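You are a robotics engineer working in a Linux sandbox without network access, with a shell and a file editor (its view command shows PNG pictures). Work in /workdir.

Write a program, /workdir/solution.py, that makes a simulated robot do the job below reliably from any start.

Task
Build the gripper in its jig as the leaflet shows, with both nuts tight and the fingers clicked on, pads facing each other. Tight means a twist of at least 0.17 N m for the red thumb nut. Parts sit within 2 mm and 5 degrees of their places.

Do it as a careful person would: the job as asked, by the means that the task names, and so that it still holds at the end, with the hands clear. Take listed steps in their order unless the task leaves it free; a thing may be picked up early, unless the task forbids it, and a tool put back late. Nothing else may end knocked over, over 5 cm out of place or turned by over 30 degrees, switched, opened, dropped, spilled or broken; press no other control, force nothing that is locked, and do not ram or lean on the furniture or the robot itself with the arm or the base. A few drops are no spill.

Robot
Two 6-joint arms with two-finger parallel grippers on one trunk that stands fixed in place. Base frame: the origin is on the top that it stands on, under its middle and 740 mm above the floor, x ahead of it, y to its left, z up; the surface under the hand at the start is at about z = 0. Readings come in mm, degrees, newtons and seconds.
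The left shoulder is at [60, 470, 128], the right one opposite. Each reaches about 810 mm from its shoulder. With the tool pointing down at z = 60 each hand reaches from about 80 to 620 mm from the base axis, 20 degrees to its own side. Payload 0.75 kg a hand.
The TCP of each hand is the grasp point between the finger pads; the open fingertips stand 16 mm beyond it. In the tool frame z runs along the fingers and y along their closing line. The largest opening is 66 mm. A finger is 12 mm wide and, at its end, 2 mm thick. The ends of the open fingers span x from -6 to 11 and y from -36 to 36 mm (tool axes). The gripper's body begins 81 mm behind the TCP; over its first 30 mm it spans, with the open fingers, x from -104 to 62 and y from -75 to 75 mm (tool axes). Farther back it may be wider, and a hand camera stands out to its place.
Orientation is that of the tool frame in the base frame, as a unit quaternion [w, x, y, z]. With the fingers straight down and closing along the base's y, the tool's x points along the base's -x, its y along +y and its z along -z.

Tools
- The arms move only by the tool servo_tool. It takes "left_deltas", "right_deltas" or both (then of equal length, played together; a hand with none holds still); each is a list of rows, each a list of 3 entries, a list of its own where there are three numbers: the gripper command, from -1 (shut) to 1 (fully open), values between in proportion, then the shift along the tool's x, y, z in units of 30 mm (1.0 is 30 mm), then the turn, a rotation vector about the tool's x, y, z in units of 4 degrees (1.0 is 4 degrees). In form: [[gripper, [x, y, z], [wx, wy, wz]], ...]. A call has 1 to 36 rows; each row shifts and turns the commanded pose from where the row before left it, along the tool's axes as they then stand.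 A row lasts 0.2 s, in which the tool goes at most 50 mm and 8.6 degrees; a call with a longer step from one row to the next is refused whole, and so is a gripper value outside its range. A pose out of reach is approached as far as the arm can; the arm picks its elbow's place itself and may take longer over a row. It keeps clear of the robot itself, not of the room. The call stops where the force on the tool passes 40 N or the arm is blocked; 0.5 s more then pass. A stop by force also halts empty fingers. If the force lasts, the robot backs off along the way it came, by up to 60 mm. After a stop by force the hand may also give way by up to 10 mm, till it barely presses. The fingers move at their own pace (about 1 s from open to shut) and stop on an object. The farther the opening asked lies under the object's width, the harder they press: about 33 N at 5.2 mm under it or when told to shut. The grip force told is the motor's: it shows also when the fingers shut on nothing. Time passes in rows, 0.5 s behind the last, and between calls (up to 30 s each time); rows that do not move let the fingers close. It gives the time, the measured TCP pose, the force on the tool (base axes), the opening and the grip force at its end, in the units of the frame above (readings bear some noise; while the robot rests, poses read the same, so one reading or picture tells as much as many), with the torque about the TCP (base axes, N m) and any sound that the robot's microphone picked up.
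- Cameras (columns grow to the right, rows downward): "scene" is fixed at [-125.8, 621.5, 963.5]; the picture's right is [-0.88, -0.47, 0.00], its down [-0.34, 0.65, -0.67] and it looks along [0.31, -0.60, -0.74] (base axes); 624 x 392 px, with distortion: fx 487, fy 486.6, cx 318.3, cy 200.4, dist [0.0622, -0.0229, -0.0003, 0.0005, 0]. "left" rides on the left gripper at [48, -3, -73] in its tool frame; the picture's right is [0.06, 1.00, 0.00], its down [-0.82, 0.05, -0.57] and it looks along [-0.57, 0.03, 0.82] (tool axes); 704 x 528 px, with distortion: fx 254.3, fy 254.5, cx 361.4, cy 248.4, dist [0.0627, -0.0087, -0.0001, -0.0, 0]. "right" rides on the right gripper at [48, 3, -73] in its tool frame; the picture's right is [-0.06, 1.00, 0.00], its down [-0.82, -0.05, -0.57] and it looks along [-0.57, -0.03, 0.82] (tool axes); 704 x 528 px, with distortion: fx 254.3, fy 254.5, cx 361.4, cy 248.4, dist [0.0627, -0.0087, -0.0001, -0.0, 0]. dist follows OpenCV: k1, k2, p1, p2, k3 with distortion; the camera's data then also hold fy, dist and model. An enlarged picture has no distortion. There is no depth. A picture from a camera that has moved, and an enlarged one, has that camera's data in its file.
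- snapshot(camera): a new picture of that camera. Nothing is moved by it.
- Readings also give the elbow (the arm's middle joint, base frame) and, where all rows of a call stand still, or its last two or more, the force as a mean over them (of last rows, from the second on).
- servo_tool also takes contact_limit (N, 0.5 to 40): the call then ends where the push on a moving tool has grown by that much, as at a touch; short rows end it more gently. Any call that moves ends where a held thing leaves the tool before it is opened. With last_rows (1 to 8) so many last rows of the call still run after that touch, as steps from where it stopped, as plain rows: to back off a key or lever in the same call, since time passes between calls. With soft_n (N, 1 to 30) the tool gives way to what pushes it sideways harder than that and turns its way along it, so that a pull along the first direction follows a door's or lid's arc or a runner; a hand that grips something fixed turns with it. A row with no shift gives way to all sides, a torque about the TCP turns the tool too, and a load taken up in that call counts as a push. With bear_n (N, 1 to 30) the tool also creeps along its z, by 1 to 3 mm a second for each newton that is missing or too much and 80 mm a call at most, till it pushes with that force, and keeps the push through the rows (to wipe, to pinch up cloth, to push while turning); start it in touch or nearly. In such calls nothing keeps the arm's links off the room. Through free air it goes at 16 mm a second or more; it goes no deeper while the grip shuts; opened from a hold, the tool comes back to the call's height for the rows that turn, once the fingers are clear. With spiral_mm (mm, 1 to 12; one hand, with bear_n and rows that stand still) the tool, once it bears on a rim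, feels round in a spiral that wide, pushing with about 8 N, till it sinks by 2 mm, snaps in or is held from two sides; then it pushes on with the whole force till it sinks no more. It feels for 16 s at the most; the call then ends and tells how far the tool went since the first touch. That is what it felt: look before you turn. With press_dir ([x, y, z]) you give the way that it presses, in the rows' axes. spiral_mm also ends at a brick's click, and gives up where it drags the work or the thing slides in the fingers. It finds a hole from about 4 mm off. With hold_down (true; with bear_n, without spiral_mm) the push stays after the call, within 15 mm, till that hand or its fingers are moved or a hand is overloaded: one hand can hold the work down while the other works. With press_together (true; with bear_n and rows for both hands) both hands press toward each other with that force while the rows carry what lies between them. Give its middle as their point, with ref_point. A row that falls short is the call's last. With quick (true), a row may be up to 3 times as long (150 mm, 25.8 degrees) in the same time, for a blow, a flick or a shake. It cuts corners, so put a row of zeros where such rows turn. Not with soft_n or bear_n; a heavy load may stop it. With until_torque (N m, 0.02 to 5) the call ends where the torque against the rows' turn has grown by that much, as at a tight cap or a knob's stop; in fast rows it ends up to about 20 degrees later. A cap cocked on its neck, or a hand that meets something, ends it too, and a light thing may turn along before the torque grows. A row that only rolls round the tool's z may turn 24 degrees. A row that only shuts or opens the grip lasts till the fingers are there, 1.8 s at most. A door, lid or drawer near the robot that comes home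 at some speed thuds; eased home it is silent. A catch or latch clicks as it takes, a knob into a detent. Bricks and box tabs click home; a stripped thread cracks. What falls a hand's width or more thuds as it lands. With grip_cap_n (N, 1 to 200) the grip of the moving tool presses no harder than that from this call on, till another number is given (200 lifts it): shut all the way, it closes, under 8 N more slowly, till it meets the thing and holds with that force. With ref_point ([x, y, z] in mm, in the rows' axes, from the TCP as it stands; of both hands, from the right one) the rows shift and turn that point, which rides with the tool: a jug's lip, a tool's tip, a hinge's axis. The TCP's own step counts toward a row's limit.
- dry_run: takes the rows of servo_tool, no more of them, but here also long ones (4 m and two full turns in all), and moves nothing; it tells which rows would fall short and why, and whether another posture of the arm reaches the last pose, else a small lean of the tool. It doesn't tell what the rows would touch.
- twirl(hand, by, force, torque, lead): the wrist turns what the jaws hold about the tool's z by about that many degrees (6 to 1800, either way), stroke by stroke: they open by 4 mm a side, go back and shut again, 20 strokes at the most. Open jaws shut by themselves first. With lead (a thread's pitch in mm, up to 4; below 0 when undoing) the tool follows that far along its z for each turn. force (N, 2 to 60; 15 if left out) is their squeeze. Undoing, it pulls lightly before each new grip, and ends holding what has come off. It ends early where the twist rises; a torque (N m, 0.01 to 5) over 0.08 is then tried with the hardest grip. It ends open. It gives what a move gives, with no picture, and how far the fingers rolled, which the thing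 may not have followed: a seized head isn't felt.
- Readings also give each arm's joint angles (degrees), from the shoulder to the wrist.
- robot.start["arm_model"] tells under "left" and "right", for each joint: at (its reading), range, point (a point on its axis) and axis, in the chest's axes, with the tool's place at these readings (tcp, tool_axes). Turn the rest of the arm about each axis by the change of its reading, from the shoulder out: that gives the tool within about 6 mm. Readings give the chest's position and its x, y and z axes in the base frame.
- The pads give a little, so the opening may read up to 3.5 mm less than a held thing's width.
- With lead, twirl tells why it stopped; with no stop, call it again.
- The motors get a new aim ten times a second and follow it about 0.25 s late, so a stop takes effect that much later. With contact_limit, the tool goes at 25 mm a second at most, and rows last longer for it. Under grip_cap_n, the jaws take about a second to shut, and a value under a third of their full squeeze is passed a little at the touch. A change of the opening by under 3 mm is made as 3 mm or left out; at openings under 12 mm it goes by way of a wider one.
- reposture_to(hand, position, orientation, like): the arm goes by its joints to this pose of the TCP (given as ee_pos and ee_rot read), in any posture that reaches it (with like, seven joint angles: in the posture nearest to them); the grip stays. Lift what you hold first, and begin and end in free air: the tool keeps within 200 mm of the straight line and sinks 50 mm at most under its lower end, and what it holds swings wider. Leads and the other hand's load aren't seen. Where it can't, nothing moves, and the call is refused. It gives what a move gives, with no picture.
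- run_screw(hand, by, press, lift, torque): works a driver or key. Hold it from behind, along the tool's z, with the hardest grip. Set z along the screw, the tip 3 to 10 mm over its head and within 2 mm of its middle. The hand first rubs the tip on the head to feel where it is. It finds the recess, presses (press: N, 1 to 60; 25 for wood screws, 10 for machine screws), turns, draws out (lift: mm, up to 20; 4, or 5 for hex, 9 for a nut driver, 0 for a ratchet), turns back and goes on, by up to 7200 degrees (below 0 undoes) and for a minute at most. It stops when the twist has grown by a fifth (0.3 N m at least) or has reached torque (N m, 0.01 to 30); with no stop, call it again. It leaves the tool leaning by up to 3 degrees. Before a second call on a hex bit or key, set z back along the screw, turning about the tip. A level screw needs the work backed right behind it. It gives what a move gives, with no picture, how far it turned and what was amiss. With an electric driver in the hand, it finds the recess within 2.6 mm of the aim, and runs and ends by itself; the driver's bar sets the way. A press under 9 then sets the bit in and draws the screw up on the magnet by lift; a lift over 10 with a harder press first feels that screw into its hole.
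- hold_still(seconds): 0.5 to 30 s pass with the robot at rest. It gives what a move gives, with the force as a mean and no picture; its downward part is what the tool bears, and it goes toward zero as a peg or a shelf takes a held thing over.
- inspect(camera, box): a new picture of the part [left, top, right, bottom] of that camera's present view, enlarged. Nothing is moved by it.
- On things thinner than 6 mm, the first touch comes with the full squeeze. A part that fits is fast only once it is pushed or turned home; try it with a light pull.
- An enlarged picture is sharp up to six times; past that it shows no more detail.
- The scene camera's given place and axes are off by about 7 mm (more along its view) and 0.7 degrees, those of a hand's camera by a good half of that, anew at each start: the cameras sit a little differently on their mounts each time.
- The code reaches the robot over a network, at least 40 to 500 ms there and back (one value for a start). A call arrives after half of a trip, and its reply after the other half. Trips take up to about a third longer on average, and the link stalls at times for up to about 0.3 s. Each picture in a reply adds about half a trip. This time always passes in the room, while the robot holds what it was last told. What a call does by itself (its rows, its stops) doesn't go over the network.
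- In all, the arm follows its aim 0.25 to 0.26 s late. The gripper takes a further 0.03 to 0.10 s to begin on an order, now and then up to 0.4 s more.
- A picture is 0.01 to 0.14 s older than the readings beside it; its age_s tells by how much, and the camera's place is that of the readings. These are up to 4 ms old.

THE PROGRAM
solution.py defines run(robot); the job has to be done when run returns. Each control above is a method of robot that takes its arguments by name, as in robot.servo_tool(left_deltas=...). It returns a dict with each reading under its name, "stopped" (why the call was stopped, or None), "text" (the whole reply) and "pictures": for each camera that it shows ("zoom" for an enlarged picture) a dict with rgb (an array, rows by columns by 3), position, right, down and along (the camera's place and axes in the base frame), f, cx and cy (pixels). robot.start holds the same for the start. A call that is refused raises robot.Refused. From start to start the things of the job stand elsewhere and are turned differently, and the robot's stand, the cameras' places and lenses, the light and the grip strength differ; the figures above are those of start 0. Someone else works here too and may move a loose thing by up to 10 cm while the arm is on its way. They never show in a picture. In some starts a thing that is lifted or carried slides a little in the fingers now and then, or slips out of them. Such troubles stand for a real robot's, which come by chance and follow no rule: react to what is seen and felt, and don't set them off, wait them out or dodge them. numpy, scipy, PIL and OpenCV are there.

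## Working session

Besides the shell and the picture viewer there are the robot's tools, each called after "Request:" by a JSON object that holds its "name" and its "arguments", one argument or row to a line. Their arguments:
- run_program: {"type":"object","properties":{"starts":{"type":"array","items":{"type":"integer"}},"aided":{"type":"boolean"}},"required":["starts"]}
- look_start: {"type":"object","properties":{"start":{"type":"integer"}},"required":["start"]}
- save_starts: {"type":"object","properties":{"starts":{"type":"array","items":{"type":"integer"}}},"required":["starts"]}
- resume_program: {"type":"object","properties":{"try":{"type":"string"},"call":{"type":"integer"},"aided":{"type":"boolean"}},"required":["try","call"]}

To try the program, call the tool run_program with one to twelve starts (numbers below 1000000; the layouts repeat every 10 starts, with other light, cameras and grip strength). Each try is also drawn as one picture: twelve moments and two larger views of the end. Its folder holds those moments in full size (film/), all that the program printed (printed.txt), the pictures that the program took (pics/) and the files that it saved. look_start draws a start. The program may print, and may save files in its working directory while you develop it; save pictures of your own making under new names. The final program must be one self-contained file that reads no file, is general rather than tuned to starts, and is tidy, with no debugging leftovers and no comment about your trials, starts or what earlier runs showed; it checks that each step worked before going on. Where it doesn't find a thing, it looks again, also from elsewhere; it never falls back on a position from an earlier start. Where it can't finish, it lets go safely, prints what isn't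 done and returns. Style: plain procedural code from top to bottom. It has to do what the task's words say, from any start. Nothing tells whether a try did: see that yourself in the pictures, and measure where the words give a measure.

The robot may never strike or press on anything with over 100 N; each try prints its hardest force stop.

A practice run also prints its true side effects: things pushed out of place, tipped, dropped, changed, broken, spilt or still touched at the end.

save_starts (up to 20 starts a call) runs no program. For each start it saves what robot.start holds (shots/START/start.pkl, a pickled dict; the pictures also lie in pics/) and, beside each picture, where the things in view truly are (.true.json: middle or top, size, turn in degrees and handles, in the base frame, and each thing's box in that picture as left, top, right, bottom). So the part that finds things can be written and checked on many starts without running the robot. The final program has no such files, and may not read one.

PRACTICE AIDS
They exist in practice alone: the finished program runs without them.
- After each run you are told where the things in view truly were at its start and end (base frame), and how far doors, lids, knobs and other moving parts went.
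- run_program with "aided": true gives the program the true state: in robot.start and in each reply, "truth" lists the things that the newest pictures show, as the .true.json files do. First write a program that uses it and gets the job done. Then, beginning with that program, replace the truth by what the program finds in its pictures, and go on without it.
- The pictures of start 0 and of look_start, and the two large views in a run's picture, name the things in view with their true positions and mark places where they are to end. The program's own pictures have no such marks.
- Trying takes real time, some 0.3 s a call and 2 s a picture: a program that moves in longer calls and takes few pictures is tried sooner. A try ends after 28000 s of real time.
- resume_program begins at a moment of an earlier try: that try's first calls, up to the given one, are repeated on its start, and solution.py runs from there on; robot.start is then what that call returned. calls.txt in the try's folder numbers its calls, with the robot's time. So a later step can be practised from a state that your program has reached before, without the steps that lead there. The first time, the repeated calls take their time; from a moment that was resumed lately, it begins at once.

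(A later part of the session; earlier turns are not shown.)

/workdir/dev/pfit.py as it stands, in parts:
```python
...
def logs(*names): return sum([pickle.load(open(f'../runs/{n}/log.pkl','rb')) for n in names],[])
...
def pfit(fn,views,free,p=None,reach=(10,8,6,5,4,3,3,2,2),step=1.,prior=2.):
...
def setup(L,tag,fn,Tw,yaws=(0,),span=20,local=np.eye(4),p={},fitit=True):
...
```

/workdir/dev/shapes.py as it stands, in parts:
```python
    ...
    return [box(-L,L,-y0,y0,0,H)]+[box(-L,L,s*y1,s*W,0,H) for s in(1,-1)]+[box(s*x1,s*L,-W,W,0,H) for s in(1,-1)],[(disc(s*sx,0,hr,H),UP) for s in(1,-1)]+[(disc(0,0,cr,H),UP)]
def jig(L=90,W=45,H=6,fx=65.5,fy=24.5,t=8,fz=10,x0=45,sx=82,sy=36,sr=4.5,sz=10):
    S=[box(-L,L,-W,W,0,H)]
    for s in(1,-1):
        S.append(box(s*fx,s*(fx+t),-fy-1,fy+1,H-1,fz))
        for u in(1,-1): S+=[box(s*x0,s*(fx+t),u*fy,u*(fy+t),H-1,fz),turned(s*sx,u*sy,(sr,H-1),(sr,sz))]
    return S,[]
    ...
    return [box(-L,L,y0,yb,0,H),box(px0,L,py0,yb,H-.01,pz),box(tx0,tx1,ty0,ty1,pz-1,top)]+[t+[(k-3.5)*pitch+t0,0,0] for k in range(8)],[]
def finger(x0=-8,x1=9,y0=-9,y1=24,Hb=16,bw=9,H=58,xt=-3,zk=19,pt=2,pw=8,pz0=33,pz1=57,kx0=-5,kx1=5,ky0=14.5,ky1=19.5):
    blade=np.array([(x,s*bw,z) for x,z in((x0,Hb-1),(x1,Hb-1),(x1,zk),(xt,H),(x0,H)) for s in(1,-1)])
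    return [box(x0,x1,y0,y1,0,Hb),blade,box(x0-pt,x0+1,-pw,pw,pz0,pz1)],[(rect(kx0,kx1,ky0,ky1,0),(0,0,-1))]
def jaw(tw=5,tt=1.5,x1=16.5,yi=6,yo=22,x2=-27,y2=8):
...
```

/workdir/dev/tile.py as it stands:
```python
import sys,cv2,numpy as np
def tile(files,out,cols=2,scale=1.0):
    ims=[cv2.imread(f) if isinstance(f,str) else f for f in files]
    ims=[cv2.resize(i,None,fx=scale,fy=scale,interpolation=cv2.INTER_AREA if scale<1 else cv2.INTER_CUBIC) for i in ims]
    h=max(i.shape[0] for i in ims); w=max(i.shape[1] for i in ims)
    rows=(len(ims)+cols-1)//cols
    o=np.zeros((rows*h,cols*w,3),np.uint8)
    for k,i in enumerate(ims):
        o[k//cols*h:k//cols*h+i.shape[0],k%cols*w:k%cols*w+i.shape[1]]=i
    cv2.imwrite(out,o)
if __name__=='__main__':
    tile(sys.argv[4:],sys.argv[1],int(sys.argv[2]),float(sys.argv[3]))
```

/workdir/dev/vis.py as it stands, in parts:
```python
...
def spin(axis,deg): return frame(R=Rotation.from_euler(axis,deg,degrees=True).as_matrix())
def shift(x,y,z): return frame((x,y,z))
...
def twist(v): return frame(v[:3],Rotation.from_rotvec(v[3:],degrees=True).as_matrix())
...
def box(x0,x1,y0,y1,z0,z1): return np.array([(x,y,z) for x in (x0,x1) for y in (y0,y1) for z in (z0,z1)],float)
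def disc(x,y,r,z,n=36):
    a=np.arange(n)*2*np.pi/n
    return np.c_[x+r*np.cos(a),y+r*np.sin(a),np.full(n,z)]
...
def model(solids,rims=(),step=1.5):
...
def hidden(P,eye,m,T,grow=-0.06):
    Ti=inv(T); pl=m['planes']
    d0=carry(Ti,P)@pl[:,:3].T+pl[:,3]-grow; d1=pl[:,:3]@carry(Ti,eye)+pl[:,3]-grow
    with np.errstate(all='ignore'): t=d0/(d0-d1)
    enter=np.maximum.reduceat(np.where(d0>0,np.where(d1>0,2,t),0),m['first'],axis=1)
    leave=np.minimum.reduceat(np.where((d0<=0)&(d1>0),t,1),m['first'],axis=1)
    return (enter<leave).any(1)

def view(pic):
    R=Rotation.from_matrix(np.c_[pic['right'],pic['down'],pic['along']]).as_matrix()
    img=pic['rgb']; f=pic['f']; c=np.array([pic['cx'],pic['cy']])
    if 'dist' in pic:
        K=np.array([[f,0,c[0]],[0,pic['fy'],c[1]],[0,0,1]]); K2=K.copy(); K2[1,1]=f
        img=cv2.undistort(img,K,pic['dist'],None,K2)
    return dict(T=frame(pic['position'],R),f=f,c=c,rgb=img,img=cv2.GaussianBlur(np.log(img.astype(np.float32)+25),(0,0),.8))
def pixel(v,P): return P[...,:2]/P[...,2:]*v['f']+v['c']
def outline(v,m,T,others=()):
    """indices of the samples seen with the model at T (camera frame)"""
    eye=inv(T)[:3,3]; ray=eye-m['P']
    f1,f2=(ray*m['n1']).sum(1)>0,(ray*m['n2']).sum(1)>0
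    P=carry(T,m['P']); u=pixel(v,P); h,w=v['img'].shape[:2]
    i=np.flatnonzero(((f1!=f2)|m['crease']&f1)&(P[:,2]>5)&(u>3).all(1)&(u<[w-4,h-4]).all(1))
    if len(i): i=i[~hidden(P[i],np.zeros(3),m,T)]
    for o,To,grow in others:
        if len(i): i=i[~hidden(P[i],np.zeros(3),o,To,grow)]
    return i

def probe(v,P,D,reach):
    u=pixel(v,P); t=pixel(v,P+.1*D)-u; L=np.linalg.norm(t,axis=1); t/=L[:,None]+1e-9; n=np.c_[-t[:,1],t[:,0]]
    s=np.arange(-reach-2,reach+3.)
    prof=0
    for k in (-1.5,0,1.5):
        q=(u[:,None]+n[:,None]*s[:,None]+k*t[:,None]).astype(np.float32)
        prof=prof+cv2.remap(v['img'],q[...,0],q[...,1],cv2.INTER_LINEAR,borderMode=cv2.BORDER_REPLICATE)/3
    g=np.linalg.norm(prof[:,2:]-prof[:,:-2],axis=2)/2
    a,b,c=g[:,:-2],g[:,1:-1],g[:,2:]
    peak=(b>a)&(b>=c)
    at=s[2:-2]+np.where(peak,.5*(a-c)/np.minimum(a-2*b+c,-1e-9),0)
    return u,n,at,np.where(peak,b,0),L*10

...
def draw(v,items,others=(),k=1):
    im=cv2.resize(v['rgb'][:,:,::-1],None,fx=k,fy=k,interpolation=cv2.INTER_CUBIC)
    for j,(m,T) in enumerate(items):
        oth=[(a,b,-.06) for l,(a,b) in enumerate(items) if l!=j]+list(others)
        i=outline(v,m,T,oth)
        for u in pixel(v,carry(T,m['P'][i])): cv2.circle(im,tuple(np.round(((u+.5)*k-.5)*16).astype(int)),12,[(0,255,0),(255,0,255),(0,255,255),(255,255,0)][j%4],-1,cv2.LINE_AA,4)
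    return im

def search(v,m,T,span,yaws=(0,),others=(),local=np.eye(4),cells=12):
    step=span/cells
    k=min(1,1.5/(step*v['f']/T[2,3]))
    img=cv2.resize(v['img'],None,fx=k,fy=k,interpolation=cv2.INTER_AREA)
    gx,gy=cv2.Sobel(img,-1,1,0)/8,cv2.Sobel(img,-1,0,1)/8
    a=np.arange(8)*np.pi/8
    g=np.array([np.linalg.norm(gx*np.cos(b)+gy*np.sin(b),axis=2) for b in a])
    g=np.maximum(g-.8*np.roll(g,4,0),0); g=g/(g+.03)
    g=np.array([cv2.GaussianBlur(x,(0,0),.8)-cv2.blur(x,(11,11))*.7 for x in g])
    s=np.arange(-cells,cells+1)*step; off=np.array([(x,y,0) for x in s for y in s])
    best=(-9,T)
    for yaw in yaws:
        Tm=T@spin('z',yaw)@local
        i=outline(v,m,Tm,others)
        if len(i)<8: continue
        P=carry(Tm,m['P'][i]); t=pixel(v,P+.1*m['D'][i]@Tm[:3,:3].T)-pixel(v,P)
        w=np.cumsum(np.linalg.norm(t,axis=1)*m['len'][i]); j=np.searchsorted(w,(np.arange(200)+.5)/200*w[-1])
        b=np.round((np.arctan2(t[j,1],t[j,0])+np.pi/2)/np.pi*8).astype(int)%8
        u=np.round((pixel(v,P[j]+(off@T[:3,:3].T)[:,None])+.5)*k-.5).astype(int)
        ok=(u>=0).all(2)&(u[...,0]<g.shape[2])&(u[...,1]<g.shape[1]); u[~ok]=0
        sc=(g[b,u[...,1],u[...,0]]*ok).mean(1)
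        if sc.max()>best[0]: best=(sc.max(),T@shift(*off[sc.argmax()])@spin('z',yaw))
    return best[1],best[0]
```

View /workdir/v/a.png

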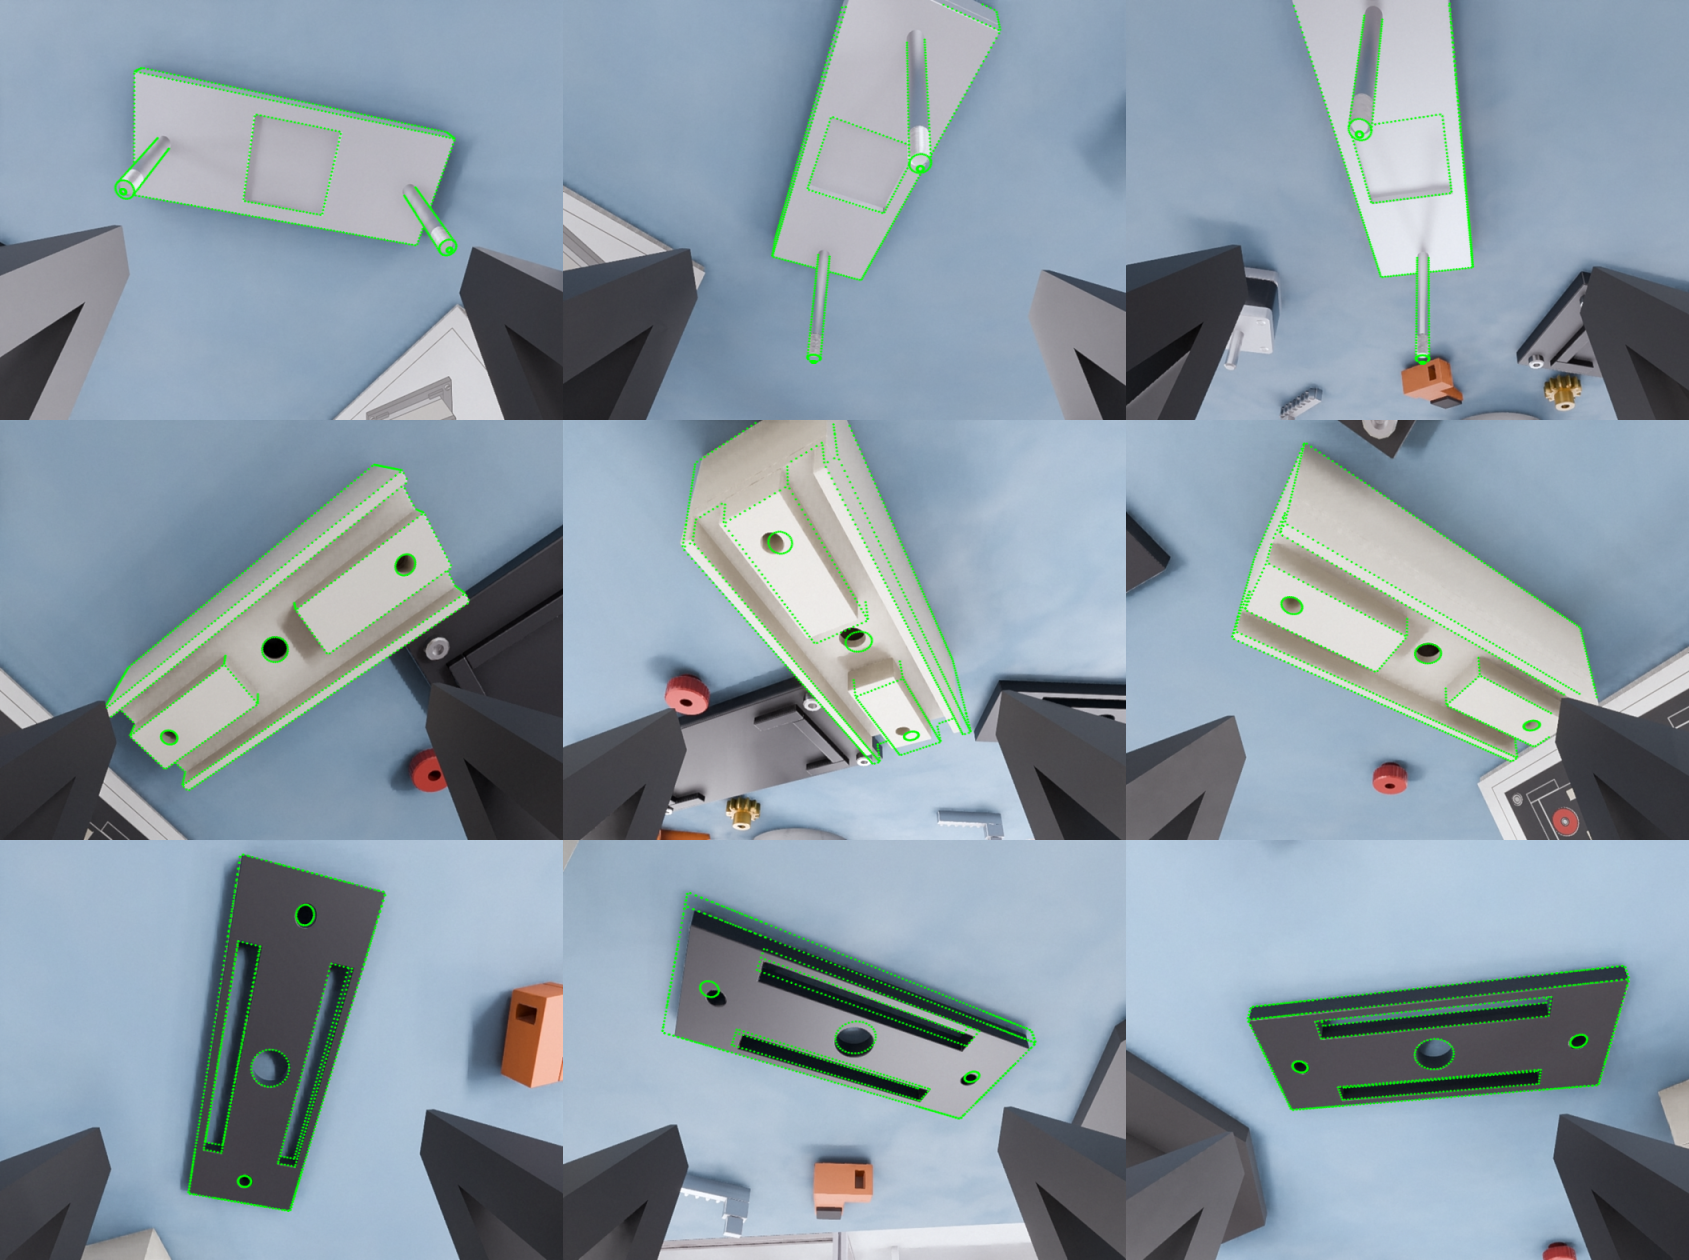

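```bash
cd /workdir/dev; cat >> pfit.py <<'E'
def hop(v,m,T,oth,n=25,s=(3,3,5,3,3,2),reach=(16,10,6,4,3,2)):
    rng=np.random.default_rng(0); best=fit(v,m,T,oth,reach=reach,sig=[10,10,10,3,3,3])
    for k in range(n):
        if best[1]>.93: break
        r=fit(v,m,(best[0] if k%2 else T)@twist(rng.normal(size=6)*s),oth,reach=reach,sig=[10,10,10,3,3,3])
        if r[1]>best[1]: best=r
    return best
def rehop(fn,p,vs,**k):
    m=model(*fn(**p))
    for w in vs: w['T'],w['q']=hop(w['v'],m,w['T'],w['oth'],**k)
E
cat > t5.py <<'E'
from pfit import *
L=logs('006_start0','007_start0'); L4=logs('006_start4')
W=[]
def do(vs,fn,free,p={},**k):
    rehop(fn,p,vs,**k); p=pfit(fn,vs,free,p); rehop(fn,p,vs,**k); p=pfit(fn,vs,free,p,reach=(4,3,2,2)); W.extend((fn,p,w) for w in vs); return p
do(setup(L,'mounting plate',plate,shift(264,153,0)@spin('z',24),(-4,0,4)),plate,['H','sx','sr','top','pk'],dict(H=10,sx=53))
do(setup(L,'gripper body',body,shift(258,-181,0),(-4,0,4)),body,['W','F','H','wi','iy','ix','sx','hr','cr'],dict(F=34,H=44,wi=20.4,ix=16,sx=53))
do(setup(L,'slotted cover',cover,shift(113,-267,0)@spin('z',60),(-4,0,4)),cover,['W','H','sx','hr','cr','x1','y0','y1'],dict(sx=53,x1=41,y0=12.6))
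pickle.dump([(fn.__name__,p,w) for fn,p,w in W],open('big.pkl','wb'))
W=[]
do(setup(L,'gripper motor',motor,shift(152,218,0)@spin('z',4),(-4,0,4)),motor,['r','z1','z2','H','h2','sr','top','tr'])
do(setup(L,'jig',jig,shift(182,-18,0)@spin('z',100),range(-20,20,3),30),jig,['W','H','fx','fy','t','fz','x0','sx','sy','sr','sz'])
tile([draw(w['v'],[(model(*fn(**p)),w['T'])],w['oth']) for fn,p,w in W],'../v/a.png',3,.8)
E
time python3 t5.py
```

```text
plate H=13.09(0.35), sx=53.00(0.09), sr=2.85(0.03), top=73.26(0.52), pk=17.81(0.04) q [0.92 0.87 0.87]
plate H=12.74(0.32), sx=53.17(0.08), sr=2.86(0.03), top=72.17(0.40), pk=17.82(0.05) q [0.92 0.91 0.91]
body W=23.95(0.02), F=33.92(0.17), H=44.29(0.15), wi=20.35(0.02), iy=9.99(0.02), ix=16.09(0.05), sx=53.07(0.07), hr=3.26(0.04), cr=4.94(0.06) q [0.98 0.98 0.9 ]
body W=23.95(0.02), F=33.92(0.17), H=44.29(0.15), wi=20.35(0.02), iy=9.99(0.02), ix=16.09(0.05), sx=53.07(0.07), hr=3.26(0.04), cr=4.94(0.06) q [0.98 0.98 0.9 ]
cover W=23.78(0.04), H=7.33(0.04), sx=53.09(0.09), hr=3.18(0.06), cr=7.54(0.06), x1=41.06(0.06), y0=12.48(0.03), y1=20.53(0.04) q [0.93 0.94 0.93]
cover W=23.78(0.04), H=7.33(0.04), sx=53.09(0.09), hr=3.18(0.06), cr=7.55(0.06), x1=41.06(0.06), y0=12.48(0.03), y1=20.54(0.04) q [0.93 0.94 0.93]
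motor r=2.81(0.08), z1=7.22(0.07), z2=26.11(0.13), H=32.75(0.14), h2=16.91(0.04), sr=3.03(0.02), top=55.19(0.19), tr=2.12(0.03) q [0.84 0.93 0.78]
motor r=2.81(0.08), z1=7.22(0.07), z2=26.12(0.12), H=32.75(0.14), h2=16.91(0.04), sr=3.03(0.02), top=55.20(0.19), tr=2.12(0.03) q [0.84 0.93 0.77]
jig W=44.15(0.05), H=7.52(0.08), fx=64.49(0.07), fy=23.72(0.06), t=7.94(0.06), fz=11.55(0.12), x0=44.17(0.08), sx=82.21(0.16), sy=34.40(0.11), sr=4.57(0.07), sz=10.34(0.23) q [0.84 0.71 0.73 0.75 0.64]
jig W=43.76(0.05), H=7.65(0.08), fx=64.55(0.07), fy=23.41(0.06), t=7.87(0.05), fz=11.85(0.12), x0=44.32(0.08), sx=82.24(0.15), sy=34.12(0.10), sr=4.58(0.07), sz=10.53(0.24) q [0.84 0.7  0.76 0.76 0.67]
real	1m46.432s
user	2m4.185s
sys	0m1.315s
```

View /workdir/v/a.png

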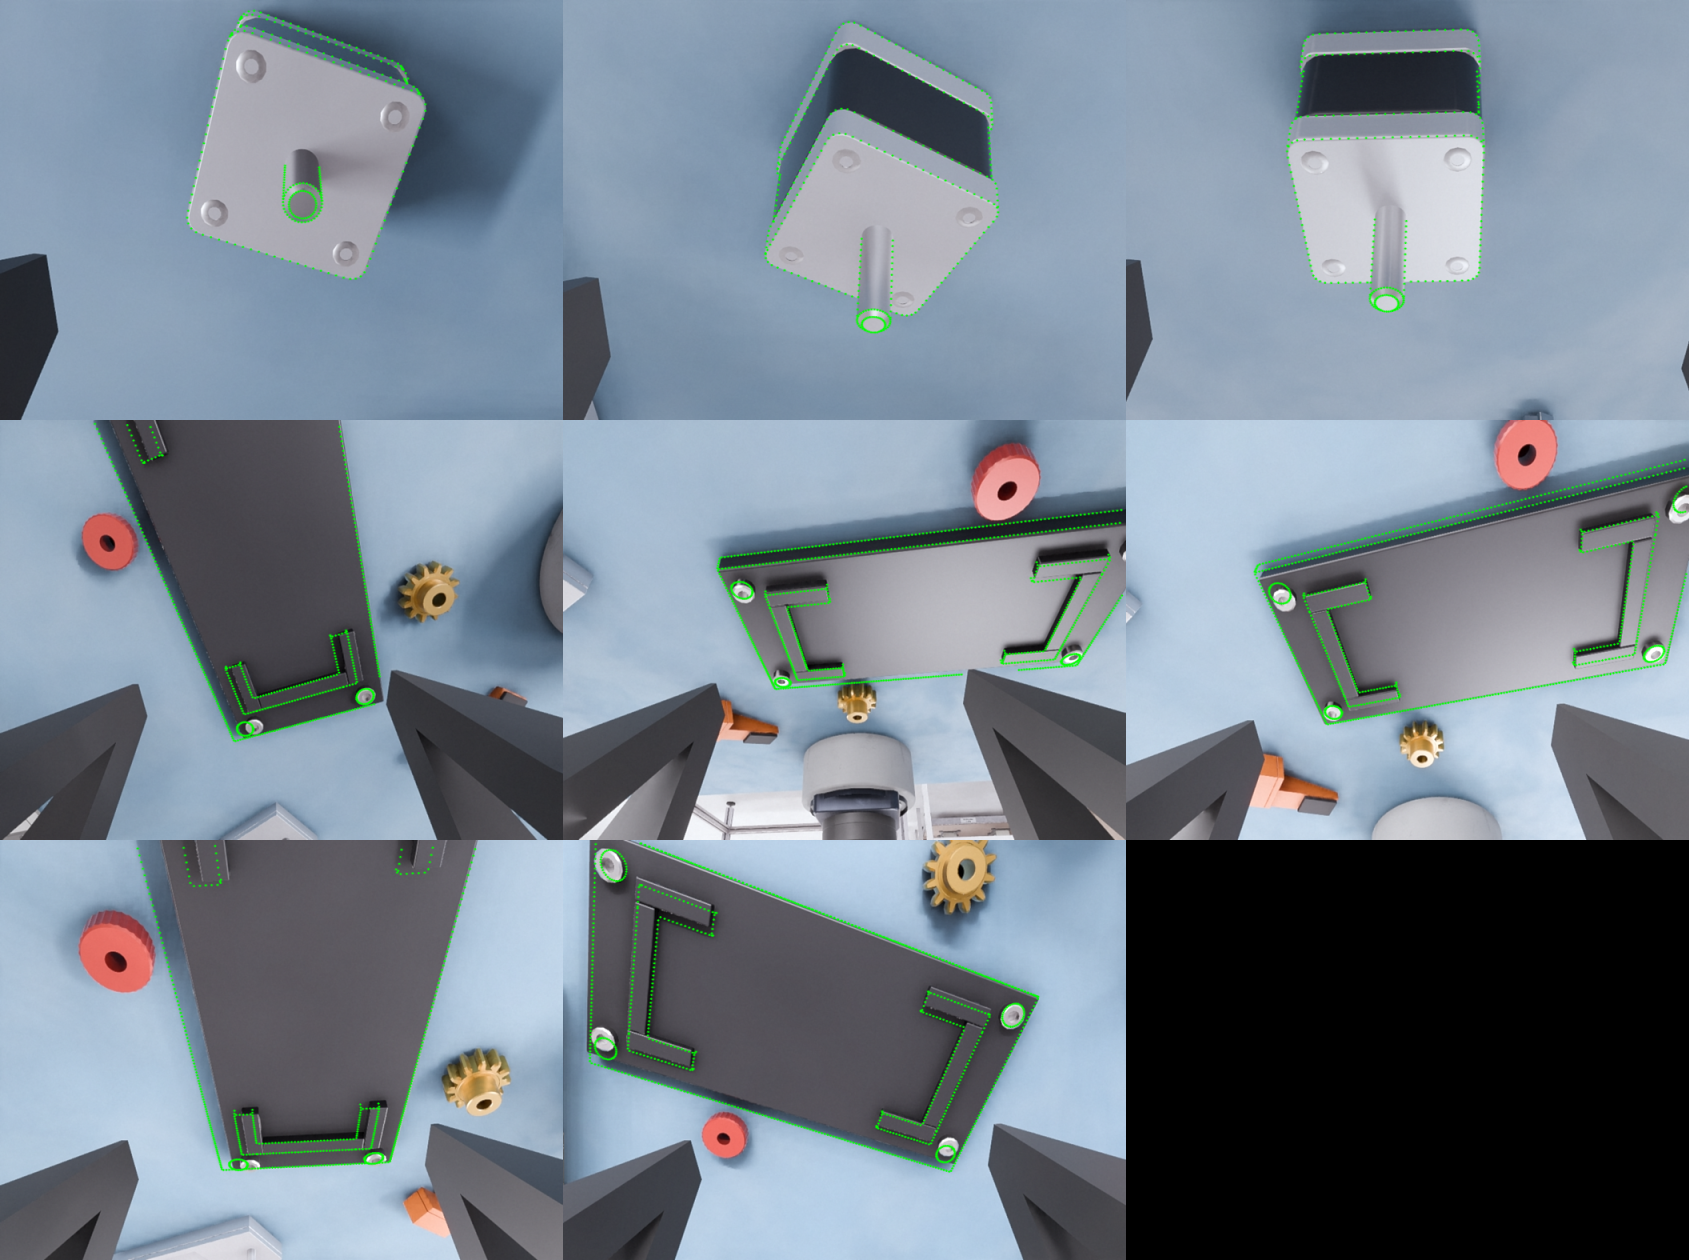

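```bash
cd /workdir/dev; cat > t6.py <<'E'
from pfit import *
L=logs('007_start0')
im=L[13]['pic']['rgb'][:,:,::-1]
# cover/plate outline corners as scale reference
src=np.float32([(215,184),(677,177),(209,391)]); 
big=cv2.resize(im[160:410,190:704],None,fx=3,fy=3,interpolation=cv2.INTER_CUBIC)
cv2.imwrite('../v/a.png',big)
E
python3 t6.py
```

```text
(no output)
```

View /workdir/v/a.png

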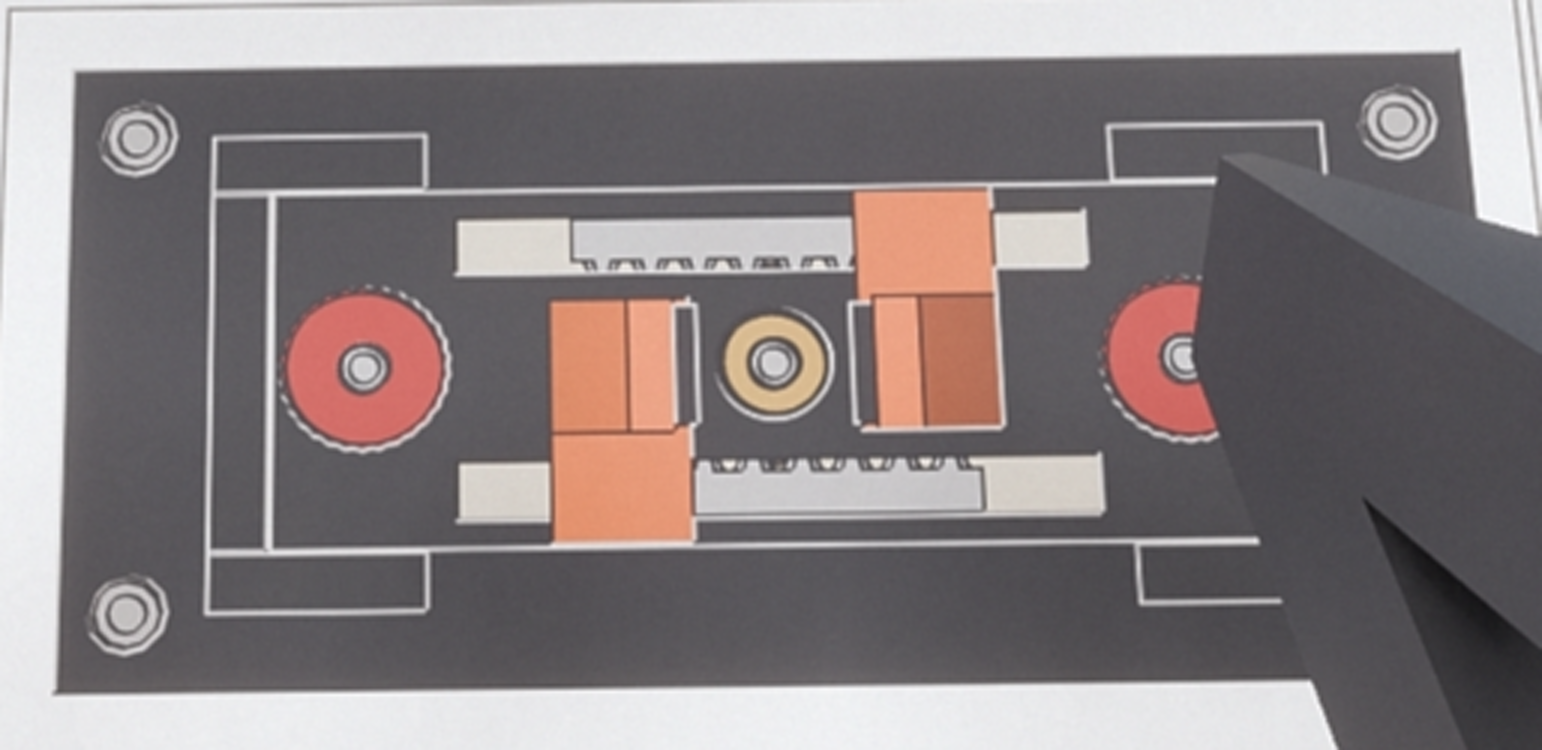

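```bash
cd /workdir/dev; cat > t6.py <<'E'
from pfit import *
H=cv2.findHomography(np.float32([(456,219),(1087,210),(456,274),(457,521),(1104,514),(1103,454),(363,368),(774,363),(273,194),(270,551)]),np.float32([(-41,20.5),(41,20.5),(-41,12.5),(-41,-20.5),(41,-20.5),(41,-12.5),(-53,0),(0,0),(-65,24),(-65,-24)]))[0]
for n,u in dict(c1=(75,71),c2=(1461,49),c3=(55,693),s1=(138,139),s2=(1397,122),s3=(126,615),f1=(214,137),f2=(427,133),f3=(426,189),f4=(207,613),f5=(1108,125),rackend=(571,219),rackroot=(575,260),r2end=(984,510),fb1=(853,191),fb2=(992,188),fb3=(1003,428),bl1=(873,295),bl2=(920,295),pad=(851,302),gap0=(771,265),gap1=(820,265),gap2=(627,265),fb4=(551,301),fb5=(553,541),fb6=(695,540)).items():
    print(n,cv2.perspectiveTransform(np.float32([[u]]),H)[0,0])
E
python3 t6.py
```

```text
c1 [-91.55  41.84]
c2 [90.99 42.06]
c3 [-91.88 -42.35]
s1 [-82.94  32.06]
s2 [81.86 31.97]
s3 [-83.11 -32.35]
f1 [-72.87  32.19]
f2 [-44.72  32.34]
f3 [-44.88  24.5 ]
f4 [-72.81 -32.19]
f5 [44.42 32.12]
rackend [-25.94  20.07]
rackroot [-25.51  14.41]
r2end [ 25.79 -19.73]
fb1 [10.86 23.43]
fb2 [28.91 23.59]
fb3 [28.72 -8.94]
bl1 [12.9   9.12]
bl2 [18.95  9.05]
pad [10.03  8.21]
gap0 [-0.11 13.39]
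gap1 [ 6.22 13.3 ]
gap2 [-18.77  13.64]
fb4 [-28.7    8.85]
fb5 [-28.86 -23.23]
fb6 [-10.85 -23.28]
```

```bash
cd /workdir/dev; python3 - <<'E'
s=open('vis.py').read()
s=s.replace("img=cv2.GaussianBlur(np.log(img.astype(np.float32)+25),(0,0),.8))","img=cv2.GaussianBlur(img.astype(np.float32),(0,0),.8))")
s=s.replace("""    a,b,c=g[:,:-2],g[:,1:-1],g[:,2:]
""","""    a,b,c=g[:,:-2],g[:,1:-1],g[:,2:]
    light=prof[:,2:-2].mean(2)+25
""").replace("np.where(peak,b,0),L*10","np.where(peak,b/light,0),L*10")
s=s.replace("img=cv2.resize(v['img'],None,fx=k,fy=k,interpolation=cv2.INTER_AREA)","img=np.log(cv2.resize(v['img'],None,fx=k,fy=k,interpolation=cv2.INTER_AREA)+25)")
s=s.replace("def disc(x,y,r,z,n=36)","def disc(x,y,r,z,n=24)")
s=s.replace("""    if len(i): i=i[~hidden(P[i],np.zeros(3),m,T)]""","""    if len(i): i=i[~hidden(P[i],np.zeros(3),m,T)]""")
open('vis.py','w').write(s)
s=open('shapes.py').read()
s=s.replace("jig(L=90,W=45,H=6,fx=65.5,fy=24.5,t=8,fz=10,x0=45,sx=82,sy=36,sr=4.5,sz=10)","jig(L=91,W=42,H=8,fx=65.4,fy=24.4,t=8,fz=12,x0=45,sx=82.5,sy=32.2,sr=5,sz=12)")
s=s.replace("def finger(x0=-8,x1=9,y0=-9,y1=24,Hb=16,bw=9,H=58,xt=-3,zk=19,pt=2,pw=8,pz0=33,pz1=57,kx0=-5,kx1=5,ky0=14.5,ky1=19.5):","def finger(x0=-9,x1=9,y0=-9,y1=23.5,Hb=16,bw=9,H=58,xb=-7,xt=-1,zk=16,xp=-10,pw=8,pz0=33,pz1=57,kx0=-5,kx1=5,ky0=14.3,ky1=19.3):")
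s=s.replace("((x0,Hb-1),(x1,Hb-1),(x1,zk),(xt,H),(x0,H))","((xb,Hb-1),(x1,Hb-1),(xt,H),(xb,H))").replace("box(x0-pt,x0+1,-pw,pw,pz0,pz1)","box(xp,xb+1,-pw,pw,pz0,pz1)")
open('shapes.py','w').write(s)
E
cat > t5.py <<'E'
from pfit import *
L=logs('006_start0','007_start0'); L4=logs('006_start4')
W=[]
def do(vs,fn,free,p={},n=12,**k):
    rehop(fn,p,vs,n=n,**k); p=pfit(fn,vs,free,p); rehop(fn,p,vs,n=n,**k); p=pfit(fn,vs,free,p,reach=(5,4,3,2,2)); W.extend((fn,p,w) for w in vs); return p
def near(l,name):
    c=np.array(l['pic']['position'])+np.array(l['pic']['along'])*130
    return min([t for t in l['truth'] if t['name']==name],key=lambda t:np.linalg.norm(t['centre']-c))
def tp(name,off=0): return lambda l:shift(*near(l,name)['centre'][:2],0)@spin('z',near(l,name)['yaw']+off)
if sys.argv[1]=='a':
    do(setup(L,'jig',jig,shift(182,-18,0)@spin('z',100),range(-20,20,3),30),jig,['W','H','fx','fy','t','fz','x0','sx','sy','sr','sz'])
    do(setup(L,'red thumb nut',nut,tp('red thumb nut')),nut,['r','z0','z1','hr'],s=(1,1,5,3,3,0))
    do(setup(L,'pinion',pinion,shift(104,-9,0),range(0,30,5)),pinion,['r0','w0','w1','zt','H0','wt','Rt','hub','hr'],s=(1,1,5,3,3,2))
else:
    do(setup(L+L4,'toothed rack',rack,tp('toothed rack'),(0,180)),rack,['y0','H','yt','w0','w1','zt','wt','ytt','pitch','px0','py0','pz','tx0','tx1','ty0','ty1','top','t0'],s=(1,1,5,3,3,2))
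    do(setup(L4,'gripper finger',finger,tp('gripper finger'),range(0,360,10),25,local=shift(-25,-7,12.4)@spin('y',103)),finger,['x0','y0','y1','Hb','bw','xb','xt','xp','pw','pz0','pz1','kx0','kx1','ky0','ky1'],s=(1,1,5,3,3,2))
pickle.dump([(fn.__name__,p,w) for fn,p,w in W],open(f'small{sys.argv[1]}.pkl','wb'))
tile([draw(w['v'],[(model(*fn(**p),step=.7),w['T'])],w['oth']) for fn,p,w in W],f'../v/{sys.argv[1]}.png',4,.7)
E
export OPENBLAS_NUM_THREADS=1; time (python3 t5.py a & python3 t5.py b; wait)
```

```text
jig W=41.58(0.03), H=8.05(0.08), fx=64.86(0.05), fy=24.15(0.04), t=7.54(0.04), fz=13.50(0.10), x0=44.77(0.06), sx=82.13(0.07), sy=31.65(0.05), sr=4.95(0.03), sz=13.07(0.13) q [0.85 0.87 0.95 0.93 0.99]
jig W=41.58(0.03), H=8.05(0.08), fx=64.85(0.05), fy=24.16(0.04), t=7.54(0.04), fz=13.51(0.10), x0=44.77(0.06), sx=82.12(0.07), sy=31.65(0.05), sr=4.95(0.03), sz=13.07(0.13) q [0.89 0.87 0.95 0.89 0.99]
nut r=10.14(0.02), z0=4.71(0.12), z1=13.03(0.05), hr=3.26(0.02) q [0.69 0.75 0.77]
nut r=10.13(0.02), z0=4.80(0.15), z1=13.04(0.05), hr=3.26(0.01) q [0.7  0.79 0.75]
pinion r0=9.70(0.03), w0=1.14(0.07), w1=0.59(0.01), zt=8.69(0.14), H0=9.98(0.03), wt=0.59(0.01), Rt=12.92(0.04), hub=6.68(0.03), hr=3.41(0.03) q [0.84 0.86]
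pinion r0=9.70(0.03), w0=1.14(0.07), w1=0.59(0.01), zt=8.69(0.14), H0=9.98(0.03), wt=0.59(0.01), Rt=12.92(0.04), hub=6.68(0.03), hr=3.41(0.03) q [0.84 0.86]
rack y0=-0.70(0.03), H=9.37(0.11), yt=-4.61(0.04), w0=2.62(0.05), w1=0.71(0.02), zt=7.93(0.17), wt=0.47(0.01), ytt=-3.98(0.05), pitch=6.32(0.01), px0=12.63(0.06), py0=-1.80(0.04), pz=20.20(0.19), tx0=14.64(0.07), tx1=24.50(0.06), ty0=-0.80(0.05), ty1=4.12(0.04), top=31.46(0.25), t0=-0.49(0.04) q [0.93 0.76 0.85 0.93 0.92 0.86]
rack y0=-0.67(0.03), H=9.57(0.11), yt=-4.61(0.03), w0=2.63(0.05), w1=0.71(0.02), zt=8.16(0.17), wt=0.47(0.01), ytt=-3.99(0.04), pitch=6.33(0.01), px0=12.59(0.05), py0=-1.81(0.04), pz=20.46(0.18), tx0=14.59(0.06), tx1=24.44(0.06), ty0=-0.80(0.05), ty1=4.08(0.04), top=31.74(0.24), t0=-0.56(0.04) q [0.93 0.91 0.85 0.94 0.89 0.9 ]
finger x0=-8.82(0.06), y0=-8.97(0.03), y1=23.47(0.04), Hb=15.85(0.03), bw=9.03(0.01), xb=-6.65(0.06), xt=-1.40(0.10), xp=-9.71(0.07), pw=8.02(0.02), pz0=33.22(0.05), pz1=56.97(0.05), kx0=-5.31(0.12), kx1=5.05(0.15), ky0=13.71(0.09), ky1=19.42(0.10) q [0.97 0.81 0.87 0.79 0.89 0.86]
finger x0=-8.79(0.06), y0=-8.96(0.03), y1=23.45(0.04), Hb=15.86(0.02), bw=9.01(0.01), xb=-6.66(0.06), xt=-1.44(0.10), xp=-9.75(0.07), pw=8.00(0.02), pz0=33.32(0.05), pz1=56.96(0.05), kx0=-5.27(0.12), kx1=5.04(0.15), ky0=13.64(0.10), ky1=19.41(0.10) q [0.98 0.8  0.87 0.88 0.89 0.87]
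real	0m35.400s
user	1m6.892s
sys	0m2.130s
```

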